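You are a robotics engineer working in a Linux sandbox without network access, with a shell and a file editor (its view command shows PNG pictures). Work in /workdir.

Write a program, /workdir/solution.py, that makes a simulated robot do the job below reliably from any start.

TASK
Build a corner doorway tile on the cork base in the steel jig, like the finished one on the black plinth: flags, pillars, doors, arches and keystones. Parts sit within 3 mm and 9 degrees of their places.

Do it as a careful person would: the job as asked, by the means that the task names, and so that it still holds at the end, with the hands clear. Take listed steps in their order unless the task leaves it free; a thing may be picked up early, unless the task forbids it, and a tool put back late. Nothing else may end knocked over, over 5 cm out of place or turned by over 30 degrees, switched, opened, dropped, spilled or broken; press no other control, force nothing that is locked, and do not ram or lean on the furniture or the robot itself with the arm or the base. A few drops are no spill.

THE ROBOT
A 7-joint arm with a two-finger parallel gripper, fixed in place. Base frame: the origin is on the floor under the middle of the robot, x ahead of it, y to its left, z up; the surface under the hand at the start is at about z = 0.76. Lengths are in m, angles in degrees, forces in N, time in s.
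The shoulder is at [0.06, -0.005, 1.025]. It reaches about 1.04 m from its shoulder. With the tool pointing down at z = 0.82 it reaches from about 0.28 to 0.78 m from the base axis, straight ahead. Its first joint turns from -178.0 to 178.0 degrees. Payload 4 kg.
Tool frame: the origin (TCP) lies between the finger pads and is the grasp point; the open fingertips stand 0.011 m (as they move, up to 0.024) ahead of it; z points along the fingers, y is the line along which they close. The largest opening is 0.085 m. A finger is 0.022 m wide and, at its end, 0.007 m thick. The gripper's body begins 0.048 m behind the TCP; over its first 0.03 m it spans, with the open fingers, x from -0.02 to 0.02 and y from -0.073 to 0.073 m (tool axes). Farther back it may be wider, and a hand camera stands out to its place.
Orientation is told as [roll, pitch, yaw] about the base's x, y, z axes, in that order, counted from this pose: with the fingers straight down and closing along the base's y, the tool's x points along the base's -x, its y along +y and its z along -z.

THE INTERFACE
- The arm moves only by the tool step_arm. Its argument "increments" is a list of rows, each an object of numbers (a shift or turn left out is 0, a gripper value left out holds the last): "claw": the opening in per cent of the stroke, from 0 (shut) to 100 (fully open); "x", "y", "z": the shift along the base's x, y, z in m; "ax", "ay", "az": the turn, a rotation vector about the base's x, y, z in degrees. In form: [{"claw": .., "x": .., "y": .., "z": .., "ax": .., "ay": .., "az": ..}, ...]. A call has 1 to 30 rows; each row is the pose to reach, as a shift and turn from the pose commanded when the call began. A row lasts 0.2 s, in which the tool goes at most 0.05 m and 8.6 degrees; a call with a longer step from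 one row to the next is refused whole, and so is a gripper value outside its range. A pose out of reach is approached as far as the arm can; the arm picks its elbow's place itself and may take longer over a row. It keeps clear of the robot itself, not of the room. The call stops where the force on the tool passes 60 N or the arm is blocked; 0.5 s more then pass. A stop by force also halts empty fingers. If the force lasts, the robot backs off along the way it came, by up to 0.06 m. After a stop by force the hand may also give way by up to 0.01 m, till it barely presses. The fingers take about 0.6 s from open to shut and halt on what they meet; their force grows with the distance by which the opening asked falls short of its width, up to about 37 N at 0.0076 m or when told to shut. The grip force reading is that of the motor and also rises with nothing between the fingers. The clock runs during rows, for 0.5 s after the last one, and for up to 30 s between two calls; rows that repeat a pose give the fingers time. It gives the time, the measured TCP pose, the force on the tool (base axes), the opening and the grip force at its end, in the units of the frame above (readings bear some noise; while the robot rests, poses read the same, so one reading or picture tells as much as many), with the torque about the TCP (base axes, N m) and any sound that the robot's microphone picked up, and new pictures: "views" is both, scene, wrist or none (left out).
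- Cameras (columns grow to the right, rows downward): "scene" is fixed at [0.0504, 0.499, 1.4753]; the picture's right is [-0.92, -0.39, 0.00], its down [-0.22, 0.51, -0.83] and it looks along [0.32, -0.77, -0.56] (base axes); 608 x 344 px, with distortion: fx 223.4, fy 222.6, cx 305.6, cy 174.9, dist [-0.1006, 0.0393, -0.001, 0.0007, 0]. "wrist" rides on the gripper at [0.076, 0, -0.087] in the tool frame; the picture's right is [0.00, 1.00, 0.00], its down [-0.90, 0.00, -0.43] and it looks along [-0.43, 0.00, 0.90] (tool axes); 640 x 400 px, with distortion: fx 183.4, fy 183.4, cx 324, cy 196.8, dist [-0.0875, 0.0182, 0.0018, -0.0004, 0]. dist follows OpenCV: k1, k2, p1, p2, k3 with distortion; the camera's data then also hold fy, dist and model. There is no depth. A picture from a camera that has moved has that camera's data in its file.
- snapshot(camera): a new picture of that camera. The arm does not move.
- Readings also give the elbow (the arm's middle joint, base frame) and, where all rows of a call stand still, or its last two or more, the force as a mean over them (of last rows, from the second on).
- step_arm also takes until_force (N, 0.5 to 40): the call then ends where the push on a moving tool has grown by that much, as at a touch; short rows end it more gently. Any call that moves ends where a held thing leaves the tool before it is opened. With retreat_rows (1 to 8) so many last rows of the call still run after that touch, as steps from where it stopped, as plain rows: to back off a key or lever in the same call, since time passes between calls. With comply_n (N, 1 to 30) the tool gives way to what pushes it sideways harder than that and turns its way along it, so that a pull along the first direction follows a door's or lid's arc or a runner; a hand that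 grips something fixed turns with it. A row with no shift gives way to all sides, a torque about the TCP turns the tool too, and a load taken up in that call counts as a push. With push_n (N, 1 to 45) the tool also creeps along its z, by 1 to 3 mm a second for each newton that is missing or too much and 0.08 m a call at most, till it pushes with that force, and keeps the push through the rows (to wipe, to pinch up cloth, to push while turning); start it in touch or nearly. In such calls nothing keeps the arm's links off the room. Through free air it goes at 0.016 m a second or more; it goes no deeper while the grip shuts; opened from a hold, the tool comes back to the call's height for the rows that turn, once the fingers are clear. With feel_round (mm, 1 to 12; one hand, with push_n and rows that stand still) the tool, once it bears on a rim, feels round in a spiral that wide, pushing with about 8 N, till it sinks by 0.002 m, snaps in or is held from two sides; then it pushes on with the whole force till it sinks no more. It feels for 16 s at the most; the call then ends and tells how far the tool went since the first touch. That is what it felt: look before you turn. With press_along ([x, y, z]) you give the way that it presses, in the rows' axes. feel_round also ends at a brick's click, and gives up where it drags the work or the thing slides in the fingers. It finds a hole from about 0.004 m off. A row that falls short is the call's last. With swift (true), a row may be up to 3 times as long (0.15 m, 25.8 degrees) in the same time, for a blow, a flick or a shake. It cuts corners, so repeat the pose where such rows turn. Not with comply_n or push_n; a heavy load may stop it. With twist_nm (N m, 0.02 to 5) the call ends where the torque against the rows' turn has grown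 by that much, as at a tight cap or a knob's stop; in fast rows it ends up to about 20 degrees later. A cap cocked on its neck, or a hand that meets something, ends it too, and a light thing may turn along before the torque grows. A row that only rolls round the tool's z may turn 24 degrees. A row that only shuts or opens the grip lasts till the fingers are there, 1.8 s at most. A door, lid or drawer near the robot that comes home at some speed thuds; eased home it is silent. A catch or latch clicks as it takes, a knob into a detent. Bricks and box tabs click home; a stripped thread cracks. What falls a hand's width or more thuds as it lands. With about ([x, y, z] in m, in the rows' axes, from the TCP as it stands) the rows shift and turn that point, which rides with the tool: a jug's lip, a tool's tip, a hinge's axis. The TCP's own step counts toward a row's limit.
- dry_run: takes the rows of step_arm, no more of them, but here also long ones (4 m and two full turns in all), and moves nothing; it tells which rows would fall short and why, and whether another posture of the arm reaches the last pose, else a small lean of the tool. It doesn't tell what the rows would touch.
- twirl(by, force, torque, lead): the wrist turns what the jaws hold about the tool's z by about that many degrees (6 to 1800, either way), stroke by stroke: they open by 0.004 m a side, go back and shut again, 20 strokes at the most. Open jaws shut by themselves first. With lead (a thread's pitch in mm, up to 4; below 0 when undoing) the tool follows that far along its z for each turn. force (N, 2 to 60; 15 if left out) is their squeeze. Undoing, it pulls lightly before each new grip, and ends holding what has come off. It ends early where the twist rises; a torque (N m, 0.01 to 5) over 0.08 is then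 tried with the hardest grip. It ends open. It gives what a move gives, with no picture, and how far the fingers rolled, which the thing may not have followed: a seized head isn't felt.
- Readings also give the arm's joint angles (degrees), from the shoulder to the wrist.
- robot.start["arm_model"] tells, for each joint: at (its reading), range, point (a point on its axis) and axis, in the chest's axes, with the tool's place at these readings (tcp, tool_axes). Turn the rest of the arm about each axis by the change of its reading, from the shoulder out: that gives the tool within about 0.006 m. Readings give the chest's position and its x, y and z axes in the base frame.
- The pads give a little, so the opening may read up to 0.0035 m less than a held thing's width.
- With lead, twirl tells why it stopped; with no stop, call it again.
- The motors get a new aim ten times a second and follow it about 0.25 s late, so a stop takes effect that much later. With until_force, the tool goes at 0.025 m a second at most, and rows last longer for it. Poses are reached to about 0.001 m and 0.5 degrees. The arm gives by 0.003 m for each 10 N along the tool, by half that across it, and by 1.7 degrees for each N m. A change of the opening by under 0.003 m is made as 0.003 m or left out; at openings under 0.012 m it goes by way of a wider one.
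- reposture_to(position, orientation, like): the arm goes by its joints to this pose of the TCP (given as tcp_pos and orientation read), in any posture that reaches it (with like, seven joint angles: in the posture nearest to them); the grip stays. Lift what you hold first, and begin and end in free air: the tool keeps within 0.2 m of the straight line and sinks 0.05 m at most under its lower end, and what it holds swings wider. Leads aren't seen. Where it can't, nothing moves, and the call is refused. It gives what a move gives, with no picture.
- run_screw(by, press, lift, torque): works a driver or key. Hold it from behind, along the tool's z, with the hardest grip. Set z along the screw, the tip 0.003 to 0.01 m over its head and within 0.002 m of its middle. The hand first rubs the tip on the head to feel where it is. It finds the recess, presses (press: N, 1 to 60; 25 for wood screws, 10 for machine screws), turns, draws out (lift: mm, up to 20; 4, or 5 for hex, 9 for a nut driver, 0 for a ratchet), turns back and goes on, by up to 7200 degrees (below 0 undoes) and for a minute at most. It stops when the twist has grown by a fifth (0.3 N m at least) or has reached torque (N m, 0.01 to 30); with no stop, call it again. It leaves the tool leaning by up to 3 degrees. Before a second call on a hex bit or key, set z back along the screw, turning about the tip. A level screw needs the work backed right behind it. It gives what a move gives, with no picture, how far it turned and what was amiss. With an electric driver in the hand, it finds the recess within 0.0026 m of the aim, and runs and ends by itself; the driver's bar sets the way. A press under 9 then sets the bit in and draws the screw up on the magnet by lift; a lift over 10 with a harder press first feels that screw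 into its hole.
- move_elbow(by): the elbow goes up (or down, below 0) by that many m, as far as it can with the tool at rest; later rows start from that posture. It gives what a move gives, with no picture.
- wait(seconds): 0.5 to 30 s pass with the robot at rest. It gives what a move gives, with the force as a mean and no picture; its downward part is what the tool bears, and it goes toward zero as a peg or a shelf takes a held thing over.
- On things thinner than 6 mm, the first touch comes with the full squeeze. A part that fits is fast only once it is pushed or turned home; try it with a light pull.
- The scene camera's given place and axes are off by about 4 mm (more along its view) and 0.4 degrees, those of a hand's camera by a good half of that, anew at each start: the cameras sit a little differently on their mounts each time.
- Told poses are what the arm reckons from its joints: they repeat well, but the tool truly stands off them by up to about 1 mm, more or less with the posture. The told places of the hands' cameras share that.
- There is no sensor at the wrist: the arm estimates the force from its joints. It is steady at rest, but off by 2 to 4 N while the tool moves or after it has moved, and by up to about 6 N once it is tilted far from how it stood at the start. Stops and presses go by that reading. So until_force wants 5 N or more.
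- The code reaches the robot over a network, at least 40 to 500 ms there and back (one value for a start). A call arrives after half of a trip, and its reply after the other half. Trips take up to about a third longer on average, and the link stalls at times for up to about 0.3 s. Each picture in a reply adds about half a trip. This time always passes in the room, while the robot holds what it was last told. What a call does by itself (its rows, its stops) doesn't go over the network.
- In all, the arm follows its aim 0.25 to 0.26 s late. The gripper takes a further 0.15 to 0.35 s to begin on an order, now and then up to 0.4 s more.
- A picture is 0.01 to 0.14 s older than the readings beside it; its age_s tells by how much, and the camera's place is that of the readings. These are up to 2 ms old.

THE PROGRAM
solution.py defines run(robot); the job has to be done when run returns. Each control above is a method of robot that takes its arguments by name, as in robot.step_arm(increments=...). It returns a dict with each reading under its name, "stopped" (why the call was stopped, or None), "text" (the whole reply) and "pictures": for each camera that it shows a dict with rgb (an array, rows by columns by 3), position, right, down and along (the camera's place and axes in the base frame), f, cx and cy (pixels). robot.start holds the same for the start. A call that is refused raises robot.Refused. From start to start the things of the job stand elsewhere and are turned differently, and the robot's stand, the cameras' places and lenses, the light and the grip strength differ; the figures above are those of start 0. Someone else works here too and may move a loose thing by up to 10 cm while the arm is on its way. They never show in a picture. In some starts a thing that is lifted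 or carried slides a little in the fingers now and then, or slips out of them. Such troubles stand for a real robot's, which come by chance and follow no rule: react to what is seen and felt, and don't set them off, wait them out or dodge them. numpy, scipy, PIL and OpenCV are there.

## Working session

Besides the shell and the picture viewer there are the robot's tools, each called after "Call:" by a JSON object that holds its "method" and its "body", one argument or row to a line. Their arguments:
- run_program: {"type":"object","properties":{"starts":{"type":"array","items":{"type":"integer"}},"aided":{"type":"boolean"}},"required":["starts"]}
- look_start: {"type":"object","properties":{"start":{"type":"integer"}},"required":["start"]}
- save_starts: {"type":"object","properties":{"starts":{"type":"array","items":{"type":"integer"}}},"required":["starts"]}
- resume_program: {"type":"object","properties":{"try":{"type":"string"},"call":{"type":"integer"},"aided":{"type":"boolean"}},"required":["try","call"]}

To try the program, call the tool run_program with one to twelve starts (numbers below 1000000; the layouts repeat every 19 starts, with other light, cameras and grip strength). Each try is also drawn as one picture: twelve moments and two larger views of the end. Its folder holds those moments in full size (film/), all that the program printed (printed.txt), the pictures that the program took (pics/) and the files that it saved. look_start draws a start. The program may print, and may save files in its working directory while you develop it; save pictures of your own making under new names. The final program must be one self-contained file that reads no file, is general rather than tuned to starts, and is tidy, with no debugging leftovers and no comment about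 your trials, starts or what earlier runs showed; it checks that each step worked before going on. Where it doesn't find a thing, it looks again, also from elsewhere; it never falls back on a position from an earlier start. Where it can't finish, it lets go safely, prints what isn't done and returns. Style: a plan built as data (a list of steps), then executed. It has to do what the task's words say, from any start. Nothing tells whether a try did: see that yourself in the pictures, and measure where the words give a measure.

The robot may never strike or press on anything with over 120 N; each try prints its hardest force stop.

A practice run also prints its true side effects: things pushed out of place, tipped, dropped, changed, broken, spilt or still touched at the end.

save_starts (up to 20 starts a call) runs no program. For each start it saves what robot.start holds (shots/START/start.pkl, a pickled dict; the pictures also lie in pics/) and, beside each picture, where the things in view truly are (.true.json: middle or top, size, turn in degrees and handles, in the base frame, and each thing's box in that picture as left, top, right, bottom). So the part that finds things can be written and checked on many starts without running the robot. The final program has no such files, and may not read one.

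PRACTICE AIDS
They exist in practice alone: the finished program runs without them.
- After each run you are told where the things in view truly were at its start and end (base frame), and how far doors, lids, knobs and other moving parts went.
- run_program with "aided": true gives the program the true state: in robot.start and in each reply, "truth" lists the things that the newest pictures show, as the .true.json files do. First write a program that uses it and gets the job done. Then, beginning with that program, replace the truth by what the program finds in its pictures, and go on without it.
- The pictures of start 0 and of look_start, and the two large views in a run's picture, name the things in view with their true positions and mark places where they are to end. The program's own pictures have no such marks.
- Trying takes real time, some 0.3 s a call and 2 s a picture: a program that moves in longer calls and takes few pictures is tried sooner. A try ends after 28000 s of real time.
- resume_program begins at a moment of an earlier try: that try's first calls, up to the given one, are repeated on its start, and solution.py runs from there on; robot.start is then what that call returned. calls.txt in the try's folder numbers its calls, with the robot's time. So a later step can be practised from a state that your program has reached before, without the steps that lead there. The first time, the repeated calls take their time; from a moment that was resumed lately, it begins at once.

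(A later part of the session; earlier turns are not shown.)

Call:
{"method": "run_program", "body": {
  "starts": [404,405,406,407,408,409,410,411],
  "aided": true
}}

```text
start 404: the program ran to its end; ended at 1512 s after 910 calls; force stops 0; side effects: none; picture: runs/025_start404/film.png
truly, at the start (base frame, m): holed floor flag middle [0.457, -0.651, 0.764], turned -7.0 degrees; holed floor flag middle [0.361, -0.643, 0.764], turned -161.0 degrees; holed floor flag middle [0.382, -0.435, 0.764], turned -99.0 degrees; plain floor flag middle [0.424, -0.56, 0.764], turned -107.0 degrees; corner pillar middle [0.01, -0.405, 0.798], turned -155.0 degrees; door jamb middle [-0.101, -0.361, 0.788], turned -178.0 degrees; door jamb middle [0.122, -0.375, 0.788], turned -70.0 degrees; plank door middle [0.046, -0.51, 0.795], turned 144.0 degrees; plank door middle [0.071, -0.477, 0.795], turned 144.0 degrees; stone arch middle [0.231, -0.401, 0.774], turned 163.0 degrees; stone arch middle [0.07, -0.378, 0.774], turned -102.0 degrees; ochre keystone middle [0.16, -0.414, 0.768], turned 76.0 degrees; ochre keystone middle [0.478, -0.592, 0.768], turned -136.0 degrees; finished sample tile middle [0.575, -0.505, 0.818], turned 180.0 degrees; steel tile jig middle [0.27, -0.525, 0.777], turned 180.0 degrees
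truly, at the end (base frame, m): holed floor flag middle [0.289, -0.544, 0.776], turned 179.0 degrees; holed floor flag middle [0.289, -0.506, 0.776], turned -90.0 degrees; holed floor flag middle [0.251, -0.544, 0.776], turned 91.0 degrees; plain floor flag middle [0.251, -0.506, 0.776], turned 180.0 degrees; corner pillar middle [0.299, -0.554, 0.819], turned 179.0 degrees; door jamb middle [0.241, -0.554, 0.809], turned 180.0 degrees; door jamb middle [0.299, -0.497, 0.809], turned 90.0 degrees; plank door middle [0.299, -0.526, 0.811], turned 90.0 degrees; stone arch middle [0.262, -0.554, 0.843], turned 180.0 degrees; stone arch middle [0.298, -0.518, 0.843], turned 90.0 degrees; ochre keystone middle [0.27, -0.554, 0.853], turned 180.0 degrees; ochre keystone middle [0.298, -0.525, 0.853], turned 90.0 degrees; steel tile jig middle [0.27, -0.525, 0.777], turned 180.0 degrees; rough plaster cast middle [0.25, -0.66, 0.766], turned 180.0 degrees; slotted parts holder middle [0.058, -0.494, 0.769], turned 143.0 degrees; stirring rod middle [0.175, -0.715, 0.763], turned -90.0 degrees
[63] inner flag: DROP TEST
[302] first jamb: DROP TEST
[450] first door: DROP TEST
[537] second door: the door is not where it was
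[599] second door: the door is not where it was
[740] first keystone: DROP TEST
[910] The tile is built.
calls 910 sim 1512s real 2347s cpu 279s feels 2
TRUTH all seated | peak force 12

start 405: the program ran to its end; ended at 1281 s after 734 calls; force stops 0; side effects: none; picture: runs/025_start405/film.png
truly, at the start (base frame, m): holed floor flag middle [0.428, -0.386, 0.764], turned -133.0 degrees; holed floor flag middle [0.215, -0.401, 0.764], turned -167.0 degrees; holed floor flag middle [0.28, -0.391, 0.764], turned -123.0 degrees; plain floor flag middle [0.36, -0.408, 0.764], turned -6.0 degrees; corner pillar middle [0.429, -0.562, 0.798], turned 61.0 degrees; door jamb middle [-0.088, -0.406, 0.788], turned 163.0 degrees; door jamb middle [0.358, -0.499, 0.788], turned 129.0 degrees; plank door middle [0.043, -0.55, 0.795], turned 170.0 degrees; plank door middle [0.05, -0.509, 0.795], turned 170.0 degrees; stone arch middle [0.089, -0.437, 0.774], turned -20.0 degrees; stone arch middle [0.105, -0.389, 0.774], turned -177.0 degrees; ochre keystone middle [0.49, -0.505, 0.768], turned 172.0 degrees; ochre keystone middle [0.366, -0.351, 0.768], turned 57.0 degrees; slotted parts holder middle [0.046, -0.529, 0.769], turned 170.0 degrees; single doorway tile middle [-0.075, -0.63, 0.789], turned 180.0 degrees; grey floor tile middle [-0.16, -0.63, 0.764], turned -175.0 degrees
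truly, at the end (base frame, m): holed floor flag middle [0.289, -0.506, 0.776], turned -90.0 degrees; holed floor flag middle [0.251, -0.544, 0.776], turned 90.0 degrees; holed floor flag middle [0.289, -0.544, 0.776], turned 180.0 degrees; plain floor flag middle [0.251, -0.506, 0.776], turned 176.0 degrees; corner pillar middle [0.298, -0.554, 0.819], turned -180.0 degrees; door jamb middle [0.241, -0.554, 0.809], turned 176.0 degrees; door jamb middle [0.298, -0.497, 0.809], turned 93.0 degrees; stone arch middle [0.262, -0.554, 0.843], turned 180.0 degrees; stone arch middle [0.298, -0.517, 0.843], turned 90.0 degrees; ochre keystone middle [0.299, -0.525, 0.853], turned 90.0 degrees; ochre keystone middle [0.27, -0.553, 0.853], turned 179.0 degrees; steel tile jig middle [0.27, -0.525, 0.777], turned 180.0 degrees; rough plaster cast middle [0.25, -0.66, 0.766], turned -180.0 degrees; slotted parts holder middle [0.046, -0.529, 0.769], turned 171.0 degrees; stirring rod middle [0.175, -0.715, 0.763], turned -90.0 degrees; finished sample tile middle [0.575, -0.505, 0.818], turned 180.0 degrees
[92] first jamb flag: DROP TEST
[360] first door: DROP TEST
[538] second arch: DROP TEST
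[592] first keystone: DROP TEST
[734] The tile is built.
calls 734 sim 1281s real 2126s cpu 288s feels 2
TRUTH all seated | peak force 9

start 406: the program ran to its end; ended at 1369 s after 787 calls; force stops 0; side effects: none; picture: runs/025_start406/film.png
truly, at the start (base frame, m): holed floor flag middle [0.33, -0.447, 0.764], turned -155.0 degrees; holed floor flag middle [0.328, -0.615, 0.764], turned -3.0 degrees; holed floor flag middle [0.264, -0.406, 0.764], turned -124.0 degrees; plain floor flag middle [0.403, -0.546, 0.764], turned 152.0 degrees; corner pillar middle [-0.046, -0.59, 0.798], turned 131.0 degrees; door jamb middle [0.404, -0.402, 0.788], turned 106.0 degrees; door jamb middle [0.202, -0.408, 0.788], turned -152.0 degrees; plank door middle [-0.027, -0.509, 0.795], turned 155.0 degrees; plank door middle [-0.009, -0.471, 0.795], turned 155.0 degrees; stone arch middle [0.082, -0.443, 0.774], turned -85.0 degrees; stone arch middle [0.073, -0.522, 0.774], turned -138.0 degrees; ochre keystone middle [0.135, -0.425, 0.768], turned 171.0 degrees; ochre keystone middle [0.447, -0.656, 0.768], turned -156.0 degrees; steel tile jig middle [0.22, -0.525, 0.777], turned -180.0 degrees; slotted parts holder middle [-0.018, -0.49, 0.769], turned 155.0 degrees; rough plaster cast middle [0.2, -0.66, 0.766], turned -180.0 degrees
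truly, at the end (base frame, m): holed floor flag middle [0.239, -0.506, 0.776], turned -90.0 degrees; holed floor flag middle [0.239, -0.544, 0.776], turned -179.0 degrees; holed floor flag middle [0.201, -0.544, 0.776], turned 90.0 degrees; plain floor flag middle [0.201, -0.506, 0.776], turned -178.0 degrees; corner pillar middle [0.248, -0.553, 0.819], turned 179.0 degrees; door jamb middle [0.249, -0.496, 0.809], turned 90.0 degrees; door jamb middle [0.191, -0.553, 0.809], turned -180.0 degrees; plank door middle [0.249, -0.524, 0.811], turned 90.0 degrees; stone arch middle [0.249, -0.517, 0.843], turned 90.0 degrees; stone arch middle [0.212, -0.553, 0.843], turned 179.0 degrees; ochre keystone middle [0.22, -0.553, 0.853], turned 180.0 degrees; ochre keystone middle [0.249, -0.525, 0.853], turned 90.0 degrees; steel tile jig middle [0.22, -0.525, 0.777], turned 180.0 degrees; rough plaster cast middle [0.2, -0.66, 0.766], turned -180.0 degrees; slotted parts holder middle [-0.018, -0.49, 0.769], turned 155.0 degrees; stirring rod middle [0.125, -0.715, 0.763], turned -90.0 degrees
[64] inner flag: DROP TEST
[168] corner flag: stopped in row 5: the held thing left the tool; the commanded pose is now the measured one
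[296] second jamb: DROP TEST
[392] first door: DROP TEST
[473] second door: stopped in row 8: the held thing left the tool; the commanded pose is now the measured one
[688] second keystone: DROP TEST
[787] The tile is built.
calls 787 sim 1369s real 2300s cpu 337s feels 3
TRUTH all seated | peak force 10

start 407: the program ran to its end; ended at 2023 s after 1078 calls; force stops 0; side effects: none; picture: runs/025_start407/film.png
truly, at the start (base frame, m): holed floor flag middle [0.611, -0.221, 0.764], turned 152.0 degrees; holed floor flag middle [0.378, -0.452, 0.764], turned -14.0 degrees; holed floor flag middle [0.671, -0.302, 0.764], turned -146.0 degrees; plain floor flag middle [0.52, -0.114, 0.764], turned 92.0 degrees; corner pillar middle [0.218, -0.44, 0.798], turned 53.0 degrees; door jamb middle [0.409, -0.196, 0.788], turned 136.0 degrees; door jamb middle [0.19, -0.396, 0.788], turned 42.0 degrees; plank door middle [0.339, -0.364, 0.795], turned -119.0 degrees; plank door middle [0.302, -0.343, 0.795], turned -119.0 degrees; stone arch middle [0.316, -0.481, 0.774], turned 165.0 degrees; stone arch middle [0.344, -0.233, 0.774], turned -2.0 degrees; ochre keystone middle [0.545, -0.201, 0.768], turned 14.0 degrees; ochre keystone middle [0.409, -0.39, 0.768], turned -164.0 degrees; finished sample tile middle [0.693, -0.092, 0.818], turned -135.0 degrees; steel tile jig middle [0.492, -0.322, 0.777], turned -135.0 degrees; slotted parts holder middle [0.32, -0.353, 0.769], turned -119.0 degrees
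truly, at the end (base frame, m): holed floor flag middle [0.491, -0.349, 0.776], turned 135.0 degrees; holed floor flag middle [0.491, -0.295, 0.776], turned -45.0 degrees; holed floor flag middle [0.519, -0.322, 0.776], turned -135.0 degrees; plain floor flag middle [0.464, -0.322, 0.776], turned -136.0 degrees; corner pillar middle [0.532, -0.322, 0.819], turned -135.0 degrees; door jamb middle [0.492, -0.362, 0.809], turned -135.0 degrees; door jamb middle [0.492, -0.282, 0.809], turned 135.0 degrees; plank door middle [0.513, -0.302, 0.811], turned -45.0 degrees; stone arch middle [0.506, -0.348, 0.843], turned -135.0 degrees; stone arch middle [0.507, -0.296, 0.843], turned 136.0 degrees; ochre keystone middle [0.512, -0.343, 0.853], turned 45.0 degrees; ochre keystone middle [0.512, -0.301, 0.853], turned 136.0 degrees; steel tile jig middle [0.492, -0.322, 0.777], turned -135.0 degrees; slotted parts holder middle [0.32, -0.353, 0.769], turned -119.0 degrees; rough plaster cast middle [0.573, -0.431, 0.766], turned -135.0 degrees; stirring rod middle [0.559, -0.523, 0.763], turned -45.0 degrees
[173] corner pillar: DROP TEST
[305] second door: DROP TEST
[376] second door: the door is not where it was
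[459] second door: the door is not where it was
[572] first arch: DROP TEST
[672] first arch: the arch lay where the jaws could not take it
[717] first arch: the arch lay where the jaws could not take it
[761] first arch: the arch lay where the jaws could not take it
[814] first arch: the arch lay where the jaws could not take it
[956] first keystone: DROP TEST
[1078] The tile is built.
calls 1078 sim 2023s real 3309s cpu 735s feels 2
TRUTH all seated | peak force 10

start 408: the program ran to its end; ended at 1398 s after 799 calls; force stops 0; side effects: none; picture: runs/025_start408/film.png
truly, at the start (base frame, m): holed floor flag middle [0.322, -0.534, 0.764], turned 78.0 degrees; holed floor flag middle [0.322, -0.455, 0.764], turned -52.0 degrees; holed floor flag middle [0.405, -0.497, 0.764], turned -166.0 degrees; plain floor flag middle [0.433, -0.7, 0.764], turned 142.0 degrees; corner pillar middle [-0.132, -0.501, 0.798], turned -55.0 degrees; door jamb middle [0.395, -0.615, 0.788], turned -80.0 degrees; door jamb middle [0.123, -0.492, 0.788], turned 148.0 degrees; plank door middle [-0.02, -0.569, 0.795], turned 176.0 degrees; plank door middle [-0.017, -0.528, 0.795], turned 176.0 degrees; stone arch middle [0.154, -0.423, 0.774], turned 42.0 degrees; stone arch middle [0.037, -0.452, 0.774], turned -126.0 degrees; ochre keystone middle [0.219, -0.467, 0.768], turned 168.0 degrees; ochre keystone middle [0.317, -0.612, 0.768], turned 50.0 degrees; slotted parts holder middle [-0.018, -0.549, 0.769], turned 176.0 degrees; single doorway tile middle [-0.125, -0.68, 0.789], turned 180.0 degrees; grey floor tile middle [-0.21, -0.68, 0.764], turned -175.0 degrees
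truly, at the end (base frame, m): holed floor flag middle [0.201, -0.595, 0.776], turned 89.0 degrees; holed floor flag middle [0.239, -0.557, 0.776], turned -90.0 degrees; holed floor flag middle [0.239, -0.595, 0.776], turned -180.0 degrees; plain floor flag middle [0.201, -0.557, 0.776], turned 177.0 degrees; corner pillar middle [0.248, -0.604, 0.819], turned 179.0 degrees; door jamb middle [0.191, -0.605, 0.809], turned 180.0 degrees; door jamb middle [0.248, -0.547, 0.809], turned 91.0 degrees; plank door middle [0.248, -0.576, 0.811], turned 89.0 degrees; plank door middle [0.219, -0.604, 0.811], turned 179.0 degrees; stone arch middle [0.212, -0.605, 0.843], turned 180.0 degrees; stone arch middle [0.248, -0.568, 0.843], turned 90.0 degrees; ochre keystone middle [0.22, -0.605, 0.853], turned 180.0 degrees; ochre keystone middle [0.248, -0.576, 0.853], turned 90.0 degrees; steel tile jig middle [0.22, -0.576, 0.777], turned -180.0 degrees; rough plaster cast middle [0.2, -0.71, 0.766], turned 180.0 degrees; slotted parts holder middle [-0.018, -0.549, 0.769], turned 176.0 degrees
[82] inner flag: stopped in row 7: the held thing left the tool; the commanded pose is now the measured one
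[83] inner flag: the plain flag is not in the fingers as it should be
[187] first jamb flag: DROP TEST
[359] first jamb: DROP TEST
[483] first door: DROP TEST
[599] first arch: DROP TEST
[694] regrasp second arch
[799] The tile is built.
calls 799 sim 1398s real 2313s cpu 262s feels 5
TRUTH all seated | peak force 11

start 409: the program ran to its end; ended at 2523 s after 1100 calls; force stops 0; side effects: none; picture: runs/025_start409/film.png
truly, at the start (base frame, m): holed floor flag middle [0.097, -0.504, 0.764], turned -135.0 degrees; holed floor flag middle [0.414, -0.404, 0.764], turned -76.0 degrees; holed floor flag middle [0.33, -0.64, 0.764], turned -153.0 degrees; plain floor flag middle [0.155, -0.41, 0.764], turned 174.0 degrees; corner pillar middle [0.285, -0.405, 0.798], turned 137.0 degrees; door jamb middle [-0.043, -0.476, 0.788], turned 66.0 degrees; door jamb middle [0.34, -0.465, 0.788], turned -38.0 degrees; plank door middle [0.012, -0.57, 0.795], turned -179.0 degrees; plank door middle [0.011, -0.528, 0.795], turned -179.0 degrees; stone arch middle [0.395, -0.477, 0.774], turned 75.0 degrees; stone arch middle [-0.153, -0.431, 0.774], turned 91.0 degrees; ochre keystone middle [0.164, -0.36, 0.768], turned -176.0 degrees; ochre keystone middle [0.209, -0.367, 0.768], turned -59.0 degrees; finished sample tile middle [0.525, -0.505, 0.818], turned 180.0 degrees
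truly, at the end (base frame, m): holed floor flag middle [0.239, -0.506, 0.776], turned -90.0 degrees; holed floor flag middle [0.239, -0.544, 0.776], turned -180.0 degrees; holed floor flag middle [0.201, -0.544, 0.776], turned 90.0 degrees; plain floor flag middle [0.201, -0.506, 0.776], turned 180.0 degrees; corner pillar middle [0.249, -0.554, 0.819], turned -180.0 degrees; door jamb middle [0.248, -0.497, 0.809], turned 92.0 degrees; door jamb middle [0.192, -0.554, 0.809], turned 179.0 degrees; plank door middle [0.248, -0.525, 0.811], turned -90.0 degrees; plank door middle [0.22, -0.554, 0.811], turned 180.0 degrees; stone arch middle [0.212, -0.554, 0.843], turned 179.0 degrees; stone arch middle [0.249, -0.517, 0.843], turned 90.0 degrees; ochre keystone middle [0.164, -0.36, 0.768], turned -176.0 degrees; ochre keystone middle [0.22, -0.55, 0.853], turned -3.0 degrees; steel tile jig middle [0.22, -0.525, 0.777], turned 180.0 degrees; slotted parts holder middle [0.012, -0.548, 0.769], turned -178.0 degrees; rough plaster cast middle [0.2, -0.66, 0.766], turned 180.0 degrees
[92] first jamb flag: DROP TEST
[355] second door: DROP TEST
[458] second door: the door is not in the fingers as it should be
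[520] second door: the door is not where it was
[639] second arch: DROP TEST
[737] first keystone: DROP TEST
[999] corner flag: no holed flag is in sight
[1099] Stopped: the holed flag lies where the fingers cannot get at it.
[1100] Not done: corner flag, first keystone, second keystone
calls 1100 sim 2523s real 4223s cpu 1340s feels 4
TRUTH first keystone 3.5mm 3 tilt 0; second keystone 37.9mm 87 tilt 0 | peak force 11

start 410: the program ran to its end; ended at 1922 s after 936 calls; force stops 0; side effects: none; picture: runs/025_start410/film.png
truly, at the start (base frame, m): holed floor flag middle [0.481, -0.187, 0.764], turned 14.0 degrees; holed floor flag middle [0.421, -0.282, 0.764], turned 116.0 degrees; holed floor flag middle [0.646, -0.299, 0.764], turned 0.0 degrees; plain floor flag middle [0.754, -0.248, 0.764], turned 33.0 degrees; corner pillar middle [0.72, -0.305, 0.798], turned -113.0 degrees; door jamb middle [0.384, -0.412, 0.788], turned -25.0 degrees; door jamb middle [0.28, -0.45, 0.788], turned -139.0 degrees; plank door middle [0.39, -0.543, 0.795], turned -162.0 degrees; plank door middle [0.377, -0.503, 0.795], turned -162.0 degrees; stone arch middle [0.256, -0.63, 0.774], turned 122.0 degrees; stone arch middle [0.218, -0.499, 0.774], turned -94.0 degrees; ochre keystone middle [0.323, -0.387, 0.768], turned 41.0 degrees; ochre keystone middle [0.443, -0.224, 0.768], turned 146.0 degrees; finished sample tile middle [0.728, -0.127, 0.818], turned -135.0 degrees; steel tile jig middle [0.527, -0.357, 0.777], turned -135.0 degrees; rough plaster cast middle [0.608, -0.467, 0.766], turned -135.0 degrees
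truly, at the end (base frame, m): holed floor flag middle [0.527, -0.33, 0.776], turned -44.0 degrees; holed floor flag middle [0.527, -0.384, 0.776], turned 134.0 degrees; holed floor flag middle [0.553, -0.356, 0.776], turned -135.0 degrees; plain floor flag middle [0.5, -0.357, 0.776], turned -133.0 degrees; corner pillar middle [0.567, -0.356, 0.819], turned -135.0 degrees; door jamb middle [0.527, -0.397, 0.809], turned -134.0 degrees; door jamb middle [0.526, -0.316, 0.809], turned 135.0 degrees; plank door middle [0.546, -0.336, 0.811], turned -45.0 degrees; plank door middle [0.547, -0.376, 0.811], turned -135.0 degrees; stone arch middle [0.541, -0.382, 0.843], turned -135.0 degrees; stone arch middle [0.541, -0.33, 0.843], turned 135.0 degrees; ochre keystone middle [0.547, -0.376, 0.853], turned 45.0 degrees; ochre keystone middle [0.547, -0.335, 0.853], turned 135.0 degrees; steel tile jig middle [0.527, -0.357, 0.777], turned -135.0 degrees; rough plaster cast middle [0.608, -0.467, 0.766], turned -135.0 degrees; slotted parts holder middle [0.383, -0.522, 0.769], turned -162.0 degrees
[133] second jamb flag: DROP TEST
[373] first door: DROP TEST
[510] regrasp first door
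[522] first door: the door is not where it was
[645] first arch: DROP TEST
[764] first keystone: DROP TEST
[936] The tile is built.
calls 936 sim 1922s real 3435s cpu 752s feels 6
TRUTH all seated | peak force 9

start 411: the program ran to its end; ended at 1725 s after 861 calls; force stops 0; side effects: none; picture: runs/025_start411/film.png
truly, at the start (base frame, m): holed floor flag middle [0.215, -0.272, 0.764], turned 155.0 degrees; holed floor flag middle [0.306, -0.189, 0.764], turned -94.0 degrees; holed floor flag middle [0.428, -0.081, 0.764], turned -9.0 degrees; plain floor flag middle [0.546, -0.229, 0.764], turned -3.0 degrees; corner pillar middle [0.271, -0.252, 0.798], turned 149.0 degrees; door jamb middle [0.199, -0.463, 0.788], turned -70.0 degrees; door jamb middle [0.397, -0.143, 0.788], turned 75.0 degrees; plank door middle [0.262, -0.411, 0.795], turned -147.0 degrees; plank door middle [0.239, -0.376, 0.795], turned -147.0 degrees; stone arch middle [0.321, -0.345, 0.774], turned 170.0 degrees; stone arch middle [0.474, -0.029, 0.774], turned 137.0 degrees; ochre keystone middle [0.548, -0.121, 0.768], turned -64.0 degrees; ochre keystone middle [0.63, -0.17, 0.768], turned -41.0 degrees; slotted parts holder middle [0.251, -0.393, 0.769], turned -147.0 degrees; single doorway tile middle [0.251, -0.569, 0.789], turned -135.0 degrees; grey floor tile middle [0.191, -0.629, 0.764], turned -130.0 degrees
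truly, at the end (base frame, m): holed floor flag middle [0.448, -0.251, 0.776], turned -135.0 degrees; holed floor flag middle [0.421, -0.278, 0.776], turned 135.0 degrees; holed floor flag middle [0.42, -0.224, 0.776], turned -48.0 degrees; plain floor flag middle [0.394, -0.251, 0.776], turned -137.0 degrees; corner pillar middle [0.461, -0.251, 0.819], turned -135.0 degrees; door jamb middle [0.421, -0.211, 0.809], turned 135.0 degrees; door jamb middle [0.421, -0.292, 0.809], turned -136.0 degrees; plank door middle [0.441, -0.232, 0.811], turned -45.0 degrees; plank door middle [0.441, -0.271, 0.811], turned -135.0 degrees; stone arch middle [0.435, -0.278, 0.843], turned -135.0 degrees; stone arch middle [0.435, -0.225, 0.843], turned 135.0 degrees; ochre keystone middle [0.441, -0.231, 0.853], turned -45.0 degrees; ochre keystone middle [0.44, -0.272, 0.853], turned 45.0 degrees; steel tile jig middle [0.421, -0.251, 0.777], turned -135.0 degrees; rough plaster cast middle [0.502, -0.361, 0.766], turned -135.0 degrees; slotted parts holder middle [0.25, -0.393, 0.769], turned -147.0 degrees
[180] corner flag: DROP TEST
[340] second jamb: DROP TEST
[467] first arch: DROP TEST
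[572] second arch: stopped in row 14: the held thing left the tool; the commanded pose is now the measured one
[699] second keystone: DROP TEST
[766] second keystone: stopped in row 12: the held thing left the tool; the commanded pose is now the measured one
[861] The tile is built.
calls 861 sim 1724s real 2675s cpu 314s feels 5
TRUTH all seated | peak force 9
```

```bash
cd /workdir && awk -F'[][ ]' '$2>=737' runs/025_start409/diag.txt | cut -c1-200 | awk '!/ sits / || /keystone|corner flag/' | head -120
```

```text
[737 1515s] ## first keystone: DROP TEST
[769 1547s]   jig q 0.76 [ 0.2 -0.1  0. ] 0.0 z 0.0
[769 1547s]     id keystone q 0.83 g 5397 [  56. -165.    8.] [0. 0. 1.]
[777 1563s]   jig q 0.75 [-0.2  0.1 -0.6] -0.0 z -0.6
[777 1563s]   sits corner flag q 0.60 [-0.1  0.7 -4.4] 3.0 
[777 1563s]   suspects [-12.  19.  36.] [39. 29. 16.] [-33. -16.  39.] [-347.  -25.   83.] [207.   3.  23.] [ -4. -29.  24.]
[786 1597s]     id holed flag q 0.35 g 591 [-10.  12.  19.] [1. 0. 0.]
[786 1597s]     id holed flag q 0.26 g 549 [-10.   9.  25.] [ 0. -1.  0.]
[786 1597s]     id holed flag q 0.29 g 545 [-5. 11. 31.] [1. 0. 0.]
[786 1597s]     id holed flag q 0.32 g 734 [-4. 10. 19.] [-0.4 -0.8 -0.4]
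[802 1681s]     id holed flag q 0.27 g 2201 [-368.  -36.   19.] [-1.  0.  0.]
[810 1724s]     id holed flag q 0.28 g 3511 [-324.  -41.    4.] [ 0.  0. -1.]
[810 1724s]     id keystone q 0.51 g 3637 [-334.  -21.  107.] [-0.4 -0.   0.9]
[836 1855s]     id holed flag q 0.26 g 799 [-1. 10. 25.] [1. 0. 0.]
[836 1855s]     id holed flag q 0.33 g 821 [-2.  8. 10.] [ 0.8 -0.3 -0.5]
[836 1855s]     id holed flag q 0.48 g 2344 [421. 182.   4.] [0. 0. 1.]
[836 1855s]     id holed flag q 0.29 g 1684 [340. 180.   4.] [0. 0. 1.]
[836 1855s]     id holed flag q 0.40 g 3544 [420.  97.   4.] [0. 0. 1.]
[836 1855s]     id holed flag q 0.48 g 3193 [421. 182.   4.] [0. 0. 1.]
[836 1855s]     id holed flag q 0.49 g 3205 [421. 182.   4.] [0. 0. 1.]
[836 1855s]     id holed flag q 0.28 g 1673 [340. 180.   4.] [0. 0. 1.]
[836 1855s]     id holed flag q 0.29 g 1696 [341. 180.   4.] [0. 0. 1.]
[836 1855s]     id holed flag q 0.36 g 3414 [ 53. 157.   4.] [0. 0. 1.]
[836 1855s]     id holed flag q 0.39 g 3921 [ 52. 114.   4.] [0. 0. 1.]
[836 1855s]     id holed flag q 0.37 g 3761 [ 54. 115.   4.] [0. 0. 1.]
[836 1855s]     id holed flag q 0.34 g 3278 [ 52. 157.   4.] [0. 0. 1.]
[836 1855s]     id holed flag q 0.38 g 3869 [ 51. 114.   4.] [0. 0. 1.]
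[836 1855s]     id holed flag q 0.38 g 3844 [ 51. 114.   4.] [0. 0. 1.]
[836 1855s]     id holed flag q 0.36 g 3306 [-14. 156.   4.] [0. 0. 1.]
[836 1855s]     id holed flag q 0.40 g 3657 [-15. 114.   4.] [0. 0. 1.]
[836 1855s]     id holed flag q 0.39 g 3627 [-15. 115.   4.] [0. 0. 1.]
[836 1855s]     id holed flag q 0.35 g 3236 [-14. 156.   4.] [0. 0. 1.]
[836 1855s]     id holed flag q 0.40 g 3649 [-14. 114.   4.] [0. 0. 1.]
[836 1855s]     id holed flag q 0.40 g 3685 [-15. 114.   4.] [0. 0. 1.]
[836 1855s]     id holed flag q 0.33 g 2686 [350. 120.   4.] [0. 0. 1.]
[836 1855s]     id holed flag q 0.42 g 3606 [351.  96.   4.] [0. 0. 1.]
[836 1855s]     id holed flag q 0.34 g 2973 [336. 101.   4.] [0. 0. 1.]
[836 1855s]     id holed flag q 0.42 g 3558 [351.  96.   4.] [0. 0. 1.]
[836 1855s]     id holed flag q 0.41 g 3327 [437.  98.   4.] [0. 0. 1.]
[836 1855s]     id holed flag q 0.39 g 3477 [420.  97.   4.] [0. 0. 1.]
[836 1855s]     id holed flag q 0.39 g 3496 [420.  97.   4.] [0. 0. 1.]
[836 1855s]     id holed flag q 0.29 g 3216 [-288.  -36.    4.] [0. 0. 1.]
[836 1855s]     id holed flag q 0.32 g 3589 [-288.  -38.    4.] [0. 0. 1.]
[836 1855s]     id holed flag q 0.27 g 3102 [-289.  -46.    4.] [0. 0. 1.]
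[836 1855s]     id keystone q 0.27 g 1351 [-307.    8.    9.] [0. 0. 1.]
[836 1855s]     id holed flag q 0.34 g 3815 [-291.  -37.    4.] [0. 0. 1.]
[836 1855s]     id holed flag q 0.34 g 3814 [-292.  -38.    4.] [0. 0. 1.]
[836 1855s]     id holed flag q 0.28 g 3123 [-299.  -46.    4.] [0. 0. 1.]
[836 1855s]     id holed flag q 0.36 g 3800 [-305.  -35.    4.] [0. 0. 1.]
[836 1855s]     id holed flag q 0.35 g 3767 [-306.  -38.    4.] [0. 0. 1.]
[836 1855s]     id holed flag q 0.30 g 3324 [-305.  -47.    4.] [0. 0. 1.]
[844 1898s]     id holed flag q 0.39 g 4681 [436. 182.   4.] [0. 0. 1.]
[852 1909s]     id holed flag q 0.39 g 4839 [436. 183.   4.] [0. 0. 1.]
[860 1920s]     id holed flag q 0.39 g 4803 [423. 183.   4.] [0. 0. 1.]
[868 1933s]     id holed flag q 0.36 g 3450 [337.  97.   4.] [0. 0. 1.]
[876 1946s]     id holed flag q 0.37 g 3514 [337.  97.   4.] [0. 0. 1.]
[884 1959s]     id holed flag q 0.39 g 3790 [423.  97.   4.] [0. 0. 1.]
[892 1974s]     id holed flag q 0.40 g 4669 [-14. 114.   4.] [0. 0. 1.]
[900 1989s]     id holed flag q 0.37 g 3686 [423.  97.   4.] [0. 0. 1.]
[908 2004s]     id holed flag q 0.40 g 4531 [-14. 114.   4.] [0. 0. 1.]
[916 2017s]     id holed flag q 0.40 g 4531 [-14. 114.   4.] [0. 0. 1.]
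[924 2032s]     id holed flag q 0.37 g 3775 [436. 113.   4.] [0. 0. 1.]
[933 2045s]     id holed flag q 0.38 g 3711 [423.  97.   4.] [0. 0. 1.]
[941 2061s]     id holed flag q 0.40 g 4460 [-14. 114.   4.] [0. 0. 1.]
[949 2073s]     id holed flag q 0.37 g 4123 [ 54. 114.   4.] [0. 0. 1.]
[957 2086s]     id holed flag q 0.37 g 4339 [ 53. 114.   4.] [0. 0. 1.]
[965 2100s]     id holed flag q 0.37 g 4110 [ 54. 114.   4.] [0. 0. 1.]
[973 2112s]     id holed flag q 0.37 g 4348 [ 54. 114.   4.] [0. 0. 1.]
[982 2128s]     id holed flag q 0.27 g 2920 [-289.  -40.    4.] [0. 0. 1.]
[991 2144s]     id holed flag q 0.39 g 4694 [ 54. 156.   4.] [0. 0. 1.]
[999 2155s]     id holed flag q 0.41 g 4878 [-14. 156.   4.] [0. 0. 1.]
[999 2155s] survey 367s cpu missing ['holed flag', 'keystone'] built 10 cam [-0.3  2.   3.3 -0.1  0.1 -0.2] 0.80 []
[999 2155s] ## corner flag: no holed flag is in sight
[1032 2193s]   jig q 0.75 [ 0.5 -0.1  0. ] 0.1 z 0.0
[1032 2193s]     id keystone q 0.83 g 5414 [  57. -165.    8.] [0. 0. 1.]
[1040 2209s]   jig q 0.73 [-0.4  0.1 -0.6] -0.0 z -0.6
[1040 2209s]   sits corner flag q 0.58 [ 0.4  0.6 -3.8] 6.0 
[1040 2209s]   suspects [-14.  19.  33.] [43. 35. 13.] [-44. -18.  23.] [ -1. -10.  29.] [30. 10. 34.] [ -4. -29.  23.]
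[1049 2239s]     id holed flag q 0.27 g 510 [-11.   8.  19.] [1. 0. 0.]
[1049 2239s]     id holed flag q 0.26 g 504 [-8. 10. 25.] [1. 0. 0.]
[1049 2239s]     id holed flag q 0.28 g 505 [-5. 11. 31.] [1. 0. 0.]
[1049 2239s]     id holed flag q 0.31 g 646 [-4. 10. 15.] [0.6 0.6 0.5]
[1067 2324s]     id holed flag q 0.30 g 505 [-16.   4.  25.] [ 0. -1.  0.]
[1067 2324s]     id holed flag q 0.32 g 508 [-16.   4.  31.] [ 0. -1.  0.]
[1067 2324s]     id holed flag q 0.32 g 509 [-16.   3.  13.] [0.6 0.8 0.3]
[1099 2492s]     id holed flag q 0.28 g 758 [-3. 12. 19.] [1. 0. 0.]
[1099 2492s]     id holed flag q 0.25 g 768 [-3. 10. 25.] [1. 0. 0.]
[1099 2492s]     id holed flag q 0.38 g 916 [-7.  8. 10.] [0.8 0.5 0.4]
[1099 2492s]     id keystone q 0.26 g 1402 [-276.  -47.    9.] [0. 0. 1.]
[1099 2492s]     id keystone q 0.26 g 1413 [-351.    6.    9.] [0. 0. 1.]
[1099 2492s]     id keystone q 0.26 g 1419 [-351.    6.    9.] [0. 0. 1.]
[1099 2492s] survey 333s cpu missing ['keystone'] built 10 cam [-0.3  2.   3.3 -0.1  0.1 -0.2] 0.80 [('hol', -7, 8, 10, 64)]
[1099 2492s] ## Stopped: the holed flag lies where the fingers cannot get at it.
[1100 2523s] ## Not done: corner flag, first keystone, second keystone
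```

```bash
cd /workdir && for r in "404 450 680" "407 305 560" "409 355 600" "410 373 600"; do set -- $r; echo "--- $1"; awk -F'[][ ]' -v a=$2 -v b=$3 '$2>=a && $2<=b' runs/025_start$1/diag.txt | grep -vE " sits |  jig q|suspects" | cut -c1-210; done
```

```text
--- 404
[450 762s] ## first door: DROP TEST
[482 791s]     id keystone q 0.83 g 5633 [ 111. -111.    8.] [0. 0. 1.]
[482 791s]     id arch q 0.83 g 8852 [  39. -123.   13.] [0. 0. 1.]
[482 791s]     id keystone q 0.82 g 5705 [-209.   66.    8.] [0. 0. 1.]
[482 791s]     id arch q 0.81 g 9612 [ 200. -147.   13.] [0. 0. 1.]
[490 809s]     id door q 0.73 g 9118 [183.  54.   3.] [ 0. -1.  0.]
[490 809s] survey 24s cpu missing [] built 7 cam [ 0.5 -1.4  4.   0.1  0.1  0.1] 0.80 [('doo', 183, 54, 3, 90)]
[490 809s] == first door 0.1s at [225. -14.  34.] r 512 up [0. 0. 1.] slack 7 direct lean 0
[496 835s]   examine q 0.56 moved [-0.1 -0.3  0. ] 0.3 truth d [0.1 1.3 0.6] yaw 0.2 tilt 0
[502 842s]   took w 6.0 hold-nominal [0.2 0.  0.1]
[504 848s]   hold same [0. 0.] -0.0 to seat [-0.6 -0.3 93.6] truth d [-0.5  1.3  0.6] yaw -0.5 tilt 0
[514 865s] == second door 0.7s at [183.  53.   3.] r 580 up [ 0. -1.  0.] slack 7 turn: close [-1. -0. -0.] slants 40 50 -> up [0. 0. 1.] at [120.   0.  29.]
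[520 874s]   examine q 0.74 moved [0.2 0.9 0. ] 0.1 truth d [0.1 0.7 0.2] yaw 0.4 tilt 90
[525 880s]   took w 43.9 hold-nominal [-0.2  0.  -0.1]
[527 885s]   hold same [-0. -0.] 0.0 to seat [-148.2   -0.1   -3.1] truth d [ 0.   0.6 -0.4] yaw -0.4 tilt 0
[531 891s] == second door 0.1s at [120.   0.  29.] r 534 up [0. 0. 1.] slack 7 direct lean 0
[537 901s]   examine q -0.34 moved [-2.1 -0.4  0. ] 4.7 truth d [-29.7  -4.1 -26.5] yaw -175.3 tilt 90
[537 901s] ## second door: the door is not where it was
[569 931s]     id keystone q 0.83 g 5638 [ 111. -111.    8.] [0. 0. 1.]
[569 931s]     id arch q 0.82 g 8849 [  39. -123.   13.] [0. 0. 1.]
[569 931s]     id keystone q 0.81 g 5589 [-209.   66.    8.] [0. 0. 1.]
[569 931s]     id arch q 0.80 g 9472 [ 201. -147.   13.] [0. 0. 1.]
[577 950s]     id door q 0.79 g 9387 [151.   7.   3.] [ 0. -1.  0.]
[577 950s] survey 20s cpu missing [] built 8 cam [ 0.5 -1.4  4.   0.1  0.1  0.1] 0.80 [('doo', 151, 7, 3, 90)]
[577 950s] == second door 0.3s at [151.   7.   3.] r 537 up [ 0. -1.  0.] slack 7 turn: close [1. 0. 0.] slants 40 50 -> up [0. 0. 1.] at [120.   0.  30.]
[583 974s]   examine q 0.73 moved [-1.2  0.9  0. ] 0.4 truth d [0.1 1.4 0.2] yaw -179.5 tilt 90
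[586 978s]   took w 43.9 hold-nominal [ 0.1  0.  -0.2]
[588 985s]   hold same [-0.  0.] 0.0 to seat [-148.5    0.3   -5.2] truth d [ 0.2  1.1 -0. ] yaw 179.8 tilt 0
[592 992s] == second door 0.1s at [120.   0.  30.] r 534 up [0. 0. 1.] slack 7 direct lean 0
[599 1002s]   examine q -0.17 moved [-1.9 -1.5  0. ] 4.0 truth d [-24.8 -12.9 -26.5] yaw 4.0 tilt 90
[599 1002s] ## second door: the door is not where it was
[632 1036s]     id keystone q 0.83 g 5639 [ 111. -110.    8.] [0. 0. 1.]
[632 1036s]     id arch q 0.83 g 8838 [  39. -123.   13.] [0. 0. 1.]
[632 1036s]     id keystone q 0.81 g 5644 [-209.   66.    8.] [0. 0. 1.]
[632 1036s]     id arch q 0.81 g 9511 [ 200. -146.   13.] [0. 0. 1.]
[640 1054s]     id door q 0.79 g 9444 [146.  17.   3.] [ 0. -1.  0.]
[640 1054s] survey 22s cpu missing [] built 8 cam [ 0.5 -1.4  4.   0.1  0.1  0.1] 0.80 [('doo', 146, 17, 3, 90)]
[640 1054s] == second door 0.3s at [146.  17.   3.] r 547 up [ 0. -1.  0.] slack 7 turn: close [1. 0. 0.] slants 40 50 -> up [0. 0. 1.] at [120.   0.  29.]
[646 1079s]   examine q 0.64 moved [-0.6  0.6  0. ] 0.0 truth d [-0.   1.7  0.2] yaw 0.0 tilt 90
[652 1085s]   took w 43.9 hold-nominal [ 0.5  0.  -0.2]
[654 1092s]   hold same [0. 0.] -0.0 to seat [-148.8   -0.8   -5.2] truth d [ 0.5  1.2 -0.4] yaw -0.1 tilt 1
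[658 1098s] == second door 0.1s at [120.   0.  29.] r 534 up [0. 0. 1.] slack 7 direct lean 0
[664 1111s]   examine q 0.50 moved [-0.7 -0.3  0. ] 0.3 truth d [0.  0.8 0.5] yaw -0.3 tilt 0
[668 1116s]   took w 6.0 hold-nominal [ 0.3  0.  -0. ]
[670 1122s]   hold same [-0.  0.] 0.0 to seat [-1.  -0.5 93.6] truth d [0.4 1.1 0.6] yaw 0.3 tilt 0
--- 407
[305 485s] ## second door: DROP TEST
[337 515s]     id keystone q 0.83 g 5500 [-124.  -48.    8.] [0. 0. 1.]
[337 515s]     id keystone q 0.82 g 5516 [106. -11.   8.] [0. 0. 1.]
[337 515s]     id arch q 0.81 g 8329 [237. -12.  13.] [0. 0. 1.]
[337 515s]     id arch q 0.78 g 9110 [  41. -168.   13.] [0. 0. 1.]
[353 563s]     id door q 0.39 g 1816 [-11. -10.  42.] [0. 0. 1.]
[353 563s]     id door q 0.56 g 2735 [-11. -11.  51.] [0. 0. 1.]
[353 563s]     id door q 0.27 g 1218 [-13.  -9.  45.] [-0.6  0.1  0.8]
[353 563s] survey 69s cpu missing [] built 8 cam [ 1.6 -0.5  4.8  0.1  0.1  0. ] 0.80 []
[353 563s] == second door 2.9s at [-11. -11.  51.] r 529 up [0. 0. 1.] slack 2.5 turn: close [0. 1. 0.] slants 0 0 -> up [0. 0. 1.] at [-149.   22.   30.]
[359 600s]   examine q 0.55 moved [-0.2  0.1  0. ] 1.9 truth d [ 0.2 -0.1  0.5] yaw -178.4 tilt 0
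[364 607s]   took w 6.1 hold-nominal [-0.1  0.   0.1]
[366 611s]   hold same [0. 0.] 0.0 to seat [100.3  69.6  -6.6] truth d [-0.6 -0.2  0.4] yaw 179.6 tilt 0
[370 617s] == second door 0.1s at [-149.   22.   30.] r 598 up [0. 0. 1.] slack 7 direct lean 0
[376 624s]   examine q -0.19 moved [2.1 1.9 0. ] 1.3 truth d [ 19.2  22.  -26.5] yaw 178.7 tilt 90
[376 624s] ## second door: the door is not where it was
[409 656s]     id keystone q 0.83 g 5498 [-124.  -48.    8.] [0. 0. 1.]
[409 656s]     id keystone q 0.83 g 5571 [106. -11.   8.] [0. 0. 1.]
[409 656s]     id arch q 0.80 g 8319 [236. -12.  13.] [0. 0. 1.]
[409 656s]     id arch q 0.77 g 9002 [  41. -168.   13.] [0. 0. 1.]
[417 674s]     id door q 0.79 g 9678 [-180.   21.    3.] [0. 1. 0.]
[417 674s] survey 21s cpu missing [] built 8 cam [ 1.6 -0.5  4.8  0.1  0.1  0. ] 0.80 [('doo', -180, 21, 3, 90)]
[417 674s] == second door 0.7s at [-180.   21.    3.] r 610 up [0. 1. 0.] slack 7 turn: close [1. 0. 0.] slants 0 0 -> up [0. 1. 0.] at [-148.   22.    3.]
[424 700s]   examine q 0.78 moved [-0.3  0.3  0. ] 0.0 truth d [ 0.2 -0.1  0.2] yaw -179.9 tilt 90
[428 706s]   took w 44.1 hold-nominal [-0.3  0.  -0. ]
[430 710s]   hold same [ 0. -0.] 0.0 to seat [100.3  68.7 -32.8] truth d [-0.7  0.7 -0.1] yaw -180.0 tilt 90
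[434 715s] == second door 0.5s at [-148.   22.    3.] r 598 up [0. 1. 0.] slack 7 turn: close [-1. -0. -0.] slants 40 50 -> up [0. 0. 1.] at [-191.  -20.   30.]
[442 729s]   examine q 0.69 moved [0.5 0.7 0. ] 0.1 truth d [-1.1 -0.8  0.2] yaw -179.9 tilt 90
[447 735s]   took w 44.1 hold-nominal [-0.3  0.   0.5]
[449 741s]   hold same [0. 0.] 0.0 to seat [ 99.6 129.8  -2.8] truth d [ 0.  -0.4 -0.1] yaw 179.8 tilt 0
[453 747s] == second door 0.1s at [-191.  -20.   30.] r 578 up [0. 0. 1.] slack 7 direct lean 0
[459 756s]   examine q -0.17 moved [0.1 2.8 0. ] 2.0 truth d [ -0.7  29.1 -26.5] yaw 178.0 tilt 90
[459 756s] ## second door: the door is not where it was
[491 789s]     id keystone q 0.84 g 5545 [-124.  -48.    8.] [0. 0. 1.]
[491 789s]     id keystone q 0.84 g 5572 [106. -11.   8.] [0. 0. 1.]
[491 789s]     id arch q 0.81 g 8254 [237. -12.  13.] [0. 0. 1.]
[491 789s]     id arch q 0.77 g 8971 [  41. -168.   13.] [0. 0. 1.]
[499 810s]     id door q 0.83 g 10187 [-214.  -43.    3.] [0. 1. 0.]
[499 810s] survey 24s cpu missing [] built 8 cam [ 1.6 -0.5  4.8  0.1  0.1  0. ] 0.80 [('doo', -214, -43, 3, 90)]
[499 810s] == second door 1.1s at [-214.  -43.    3.] r 570 up [0. 1. 0.] slack 7 turn: close [0. 0. 1.] slants 0 0 -> up [0. 1. 0.] at [-191. -105.    3.]
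[504 836s]   examine q 0.85 moved [-0.3  0.1  0. ] 0.4 truth d [-0.7 -0.2  0.2] yaw 179.4 tilt 90
[510 845s]   took w 60.0 hold-nominal [0. 0. 0.]
[512 850s]   hold same [-0. -0.] -0.0 to seat [ 40.7 189.6 -33.7] truth d [-0.1 -0.2  0.5] yaw 179.0 tilt 90
[516 856s] == second door 0.4s at [-191. -105.    3.] r 504 up [0. 1. 0.] slack 7 turn: close [-1. -0. -0.] slants 30 60 -> up [0. 0. 1.] at [-170. -126.   30.]
[523 867s]   examine q 0.78 moved [-0.8  0.7  0. ] 1.0 truth d [ 0.2 -0.8  0.2] yaw 180.0 tilt 90
[527 872s]   took w 44.1 hold-nominal [-0.6  0.   0. ]
[530 880s]   hold CHANGED [ 1.8 -0.9] 0.3 to seat [  9.6 189.3  -1.7] truth d [-0.   0.2 -1.5] yaw 179.8 tilt 0
[534 887s] == second door 0.1s at [-170. -126.   30.] r 475 up [0. 0. 1.] slack 7 direct lean 0
[541 899s]   examine q 0.55 moved [ 0.1 -0.8  0. ] 0.1 truth d [ 0.3 -0.3  0.5] yaw -179.9 tilt 0
[547 905s]   took w 6.1 hold-nominal [-0.3  0.  -0.1]
[549 910s]   hold CHANGED [0.8 5.2] 1.0 to seat [ 0.1 -0.2 87.7] truth d [ 0.6  0.1 -0.2] yaw 179.6 tilt 0
--- 409
[355 638s] ## second door: DROP TEST
[387 668s]     id keystone q 0.83 g 5451 [  56. -165.    8.] [0. 0. 1.]
[387 668s]     id keystone q 0.83 g 5525 [  11. -158.    8.] [0. 0. 1.]
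[387 668s]     id arch q 0.80 g 9234 [373. -93.  13.] [0. 0. 1.]
[387 668s]     id arch q 0.80 g 8668 [-175.  -48.   13.] [0. 0. 1.]
[395 687s]     id door q 0.30 g 4868 [-337.  -12.    3.] [0. 1. 0.]
[403 709s]     id door q 0.33 g 6623 [-327.   12.    3.] [0. 1. 0.]
[403 709s]     id door q 0.29 g 6182 [-328.    7.   55.] [ 0.  -1.   0.1]
[403 709s]     id door q 0.29 g 1055 [ -2. -15.  43.] [1. 0. 0.]
[411 752s]     id door q 0.38 g 1941 [ -5. -18.  51.] [0. 0. 1.]
[443 922s]     id door q 0.28 g 993 [ -9. -22.  30.] [0. 0. 1.]
[443 922s]     id door q 0.29 g 1201 [ -8. -22.  36.] [0. 0. 1.]
[443 922s]     id door q 0.45 g 2267 [ -5. -21.  42.] [0. 0. 1.]
[443 922s]     id door q 0.62 g 3298 [ -5. -20.  51.] [0. 0. 1.]
[443 922s] survey 302s cpu missing [] built 8 cam [-0.3  2.   3.3 -0.1  0.1 -0.2] 0.80 []
[443 922s] == second door 1.6s at [ -5. -20.  51.] r 531 up [0. 0. 1.] slack 7 turn: close [1. 0. 0.] slants 60 60 -> up [0. 0. 1.] at [151. -89.  30.]
[450 966s]   examine q 0.42 moved [0.4 0.5 2.2] 5.8 truth d [ 4.4 -0.9 -1.6] yaw -173.5 tilt 12
[458 977s] ## second door: the door is not in the fingers as it should be
[491 1013s]     id keystone q 0.82 g 5397 [  56. -165.    8.] [0. 0. 1.]
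[491 1013s]     id keystone q 0.83 g 5601 [  11. -159.    8.] [0. 0. 1.]
[491 1013s]     id arch q 0.80 g 9266 [373. -94.  13.] [0. 0. 1.]
[491 1013s]     id arch q 0.80 g 8758 [-175.  -48.   13.] [0. 0. 1.]
[499 1031s]     id door q 0.28 g 916 [-10. -15.  30.] [0. 0. 1.]
[499 1031s]     id door q 0.28 g 1171 [-16.  -4.  36.] [0. 0. 1.]
[499 1031s]     id door q 0.32 g 1516 [-17.  -4.  42.] [0. 0. 1.]
[499 1031s]     id door q 0.30 g 1450 [-18.  -7.  51.] [0. 0. 1.]
[507 1060s]     id door q 0.26 g 1058 [-8.  3. 28.] [1. 0. 0.]
[507 1060s]     id door q 0.32 g 1989 [-11.  -3.  42.] [0.1 0.5 0.9]
[515 1102s]     id door q 0.53 g 3568 [-9. -3. 49.] [ 0.1 -0.4  0.9]
[515 1102s] survey 122s cpu missing [] built 8 cam [-0.3  2.   3.3 -0.1  0.1 -0.2] 0.80 [('doo', -9, -3, 49, 23)]
[515 1102s] == second door 2.6s at [-9. -3. 49.] r 548 up [ 0.1 -0.4  0.9] slack 4 turn: close [0. 1. 0.] slants 22 5 -> up [0. 0. 1.] at [150. -89.  30.]
[520 1140s]   examine q 0.24 moved [1.7 2.2 1.4] 2.0 truth d [-1.9 -2.3 -1. ] yaw -0.5 tilt 21
[520 1140s] ## second door: the door is not where it was
[552 1178s]     id keystone q 0.83 g 5451 [  56. -165.    8.] [0. 0. 1.]
[552 1178s]     id keystone q 0.82 g 5420 [  11. -159.    8.] [0. 0. 1.]
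[552 1178s]     id arch q 0.79 g 9225 [373. -94.  13.] [0. 0. 1.]
[552 1178s]     id arch q 0.81 g 8874 [-175.  -48.   13.] [0. 0. 1.]
[560 1197s] survey 13s cpu missing [] built 8 cam [-0.3  2.   3.3 -0.1  0.1 -0.2] 0.80 [('doo', -10, -3, 48, 21)]
[560 1197s] == second door 3.3s at [-10.  -3.  48.] r 548 up [ 0.  -0.4  0.9] slack 2.5 turn: close [-0. -1. -0.] slants 23 8 -> up [0. 0. 1.] at [150. -89.  30.]
[566 1213s]   examine q 0.55 moved [-0.   0.3 -0.1] 1.6 truth d [-0.9 -0.4  1.7] yaw 0.7 tilt 21
[570 1220s]   took w 6.1 hold-nominal [-0.3  0.  -0.4]
[572 1224s]   hold same [-0.  0.] -0.0 to seat [-178.1   89.4   -6. ] truth d [-0.7 -0.2  2. ] yaw -0.5 tilt 0
[576 1231s] == second door 0.1s at [150. -89.  30.] r 435 up [0. 0. 1.] slack 7 direct lean 0
[582 1238s]   examine q 0.59 moved [-0.1  0.   0. ] 0.3 truth d [ 0.  -0.5  0.5] yaw 179.7 tilt 0
[588 1244s]   took w 6.1 hold-nominal [-0.1  0.  -0.5]
[590 1249s]   hold same [ 0. -0.] -0.0 to seat [-0.2  0.4 92.5] truth d [ 0.1 -0.9  1.2] yaw -179.7 tilt 0
--- 410
[373 677s] ## first door: DROP TEST
[405 712s]     id keystone q 0.78 g 5078 [ -36. -152.    8.] [0. 0. 1.]
[405 712s]     id keystone q 0.78 g 5136 [ 166. -124.    8.] [0. 0. 1.]
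[405 712s]     id arch q 0.74 g 8834 [385.  -1.  13.] [0. 0. 1.]
[405 712s]     id arch q 0.76 g 9176 [ 319. -120.   13.] [0. 0. 1.]
[472 1023s] survey 336s cpu missing ['door'] built 7 cam [ 1.2 -1.   3.3  0.1  0.2 -0. ] 0.65 []
[472 1023s] == first door 0.1s at [229.  32.  34.] r 635 up [0. 0. 1.] slack 7 direct lean 0
[478 1064s]   examine q 0.55 moved [0.  0.7 0. ] 0.8 truth d [-0.   0.3  0.5] yaw -0.1 tilt 0
[484 1071s]   took w 6.0 hold-nominal [ 0.2  0.  -0.8]
[486 1077s]   hold same [ 0. -0.] -0.0 to seat [ 0.5  0.8 94. ] truth d [-0.2  0.1  0.9] yaw -0.5 tilt 0
[493 1102s]   FEEL 1.5 from [ 2.  -0.4 44.6] went [ 0.  -0.5  3.6] 18s
[496 1105s]   hold same [-0.  0.] -0.0 to seat [-0.3  0.8 92.9] truth d [-0.3  0.   0.5] yaw -0.6 tilt 0
[501 1129s]   FEEL 2.0 from [-0.3 -0.1 59.7] went [-0.5 -0.1  0.4] 18s
[504 1131s]   hold same [-0.  0.] 0.0 to seat [ 1.1  0.8 94.3] truth d [-0.8  0.3  0.8] yaw -0.5 tilt 0
[509 1155s]   FEEL 2.5 from [ 0.2  0.1 60.3] went [ 3.7  0.4 -0.5] 18s
[510 1156s] ## regrasp first door
[512 1161s]   hold same [-0.  0.] 0.0 to seat [ 70.2 139.6  -7. ] truth d [-0.9  0.5  1.1] yaw -0.2 tilt 0
[516 1167s] == first door 0.1s at [-149.  -20.   30.] r 606 up [0. 0. 1.] slack 7 direct lean 0
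[522 1174s]   examine q -0.24 moved [ 1.6 -1.7  0. ] 0.1 truth d [ 18.6 -23.1 -26.5] yaw -0.1 tilt 90
[522 1174s] ## first door: the door is not where it was
[555 1212s]     id keystone q 0.76 g 5000 [ -36. -152.    8.] [0. 0. 1.]
[555 1212s]     id keystone q 0.81 g 5257 [ 165. -124.    8.] [0. 0. 1.]
[555 1212s]     id arch q 0.77 g 9095 [384.  -0.  13.] [0. 0. 1.]
[555 1212s]     id arch q 0.77 g 9003 [ 318. -119.   13.] [0. 0. 1.]
[563 1231s]     id door q 0.72 g 8836 [-146.   13.    3.] [0. 1. 0.]
[563 1231s] survey 18s cpu missing [] built 8 cam [ 1.2 -1.   3.3  0.1  0.2 -0. ] 0.65 [('doo', -146, 13, 3, 90)]
[563 1231s] == second door 0.4s at [-146.   13.    3.] r 636 up [0. 1. 0.] slack 7 turn: close [1. 0. 0.] slants 0 0 -> up [0. 1. 0.] at [-148.  -20.    3.]
[571 1255s]   examine q 0.66 moved [-0.6  0.2  0. ] 0.2 truth d [-0.5  0.1  0.2] yaw -179.8 tilt 90
[577 1262s]   took w 44.0 hold-nominal [ 0.2  0.  -0.1]
[579 1267s]   hold same [ 0. -0.] -0.0 to seat [70.4 99.6 -9.5] truth d [-1.1  0.   0.2] yaw 179.8 tilt 90
[583 1274s] == second door 1.2s at [-148.  -20.    3.] r 606 up [0. 1. 0.] slack 7 turn: close [-1. -0. -0.] slants 30 60 -> up [0. 0. 1.] at [-170.  -83.   30.]
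[590 1288s]   examine q 0.74 moved [-1.  -0.5  0. ] 0.6 truth d [-0.7  0.7  0.2] yaw 179.4 tilt 90
[593 1293s]   took w 44.0 hold-nominal [ 0.4  0.  -0.2]
[596 1302s]   hold CHANGED [-0.7  0.3] -0.2 to seat [ 39.5 159.6  -5.9] truth d [-1.2  0.   0.5] yaw -179.8 tilt 0
[600 1309s] == second door 0.1s at [-170.  -83.   30.] r 557 up [0. 0. 1.] slack 7 direct lean 0
```

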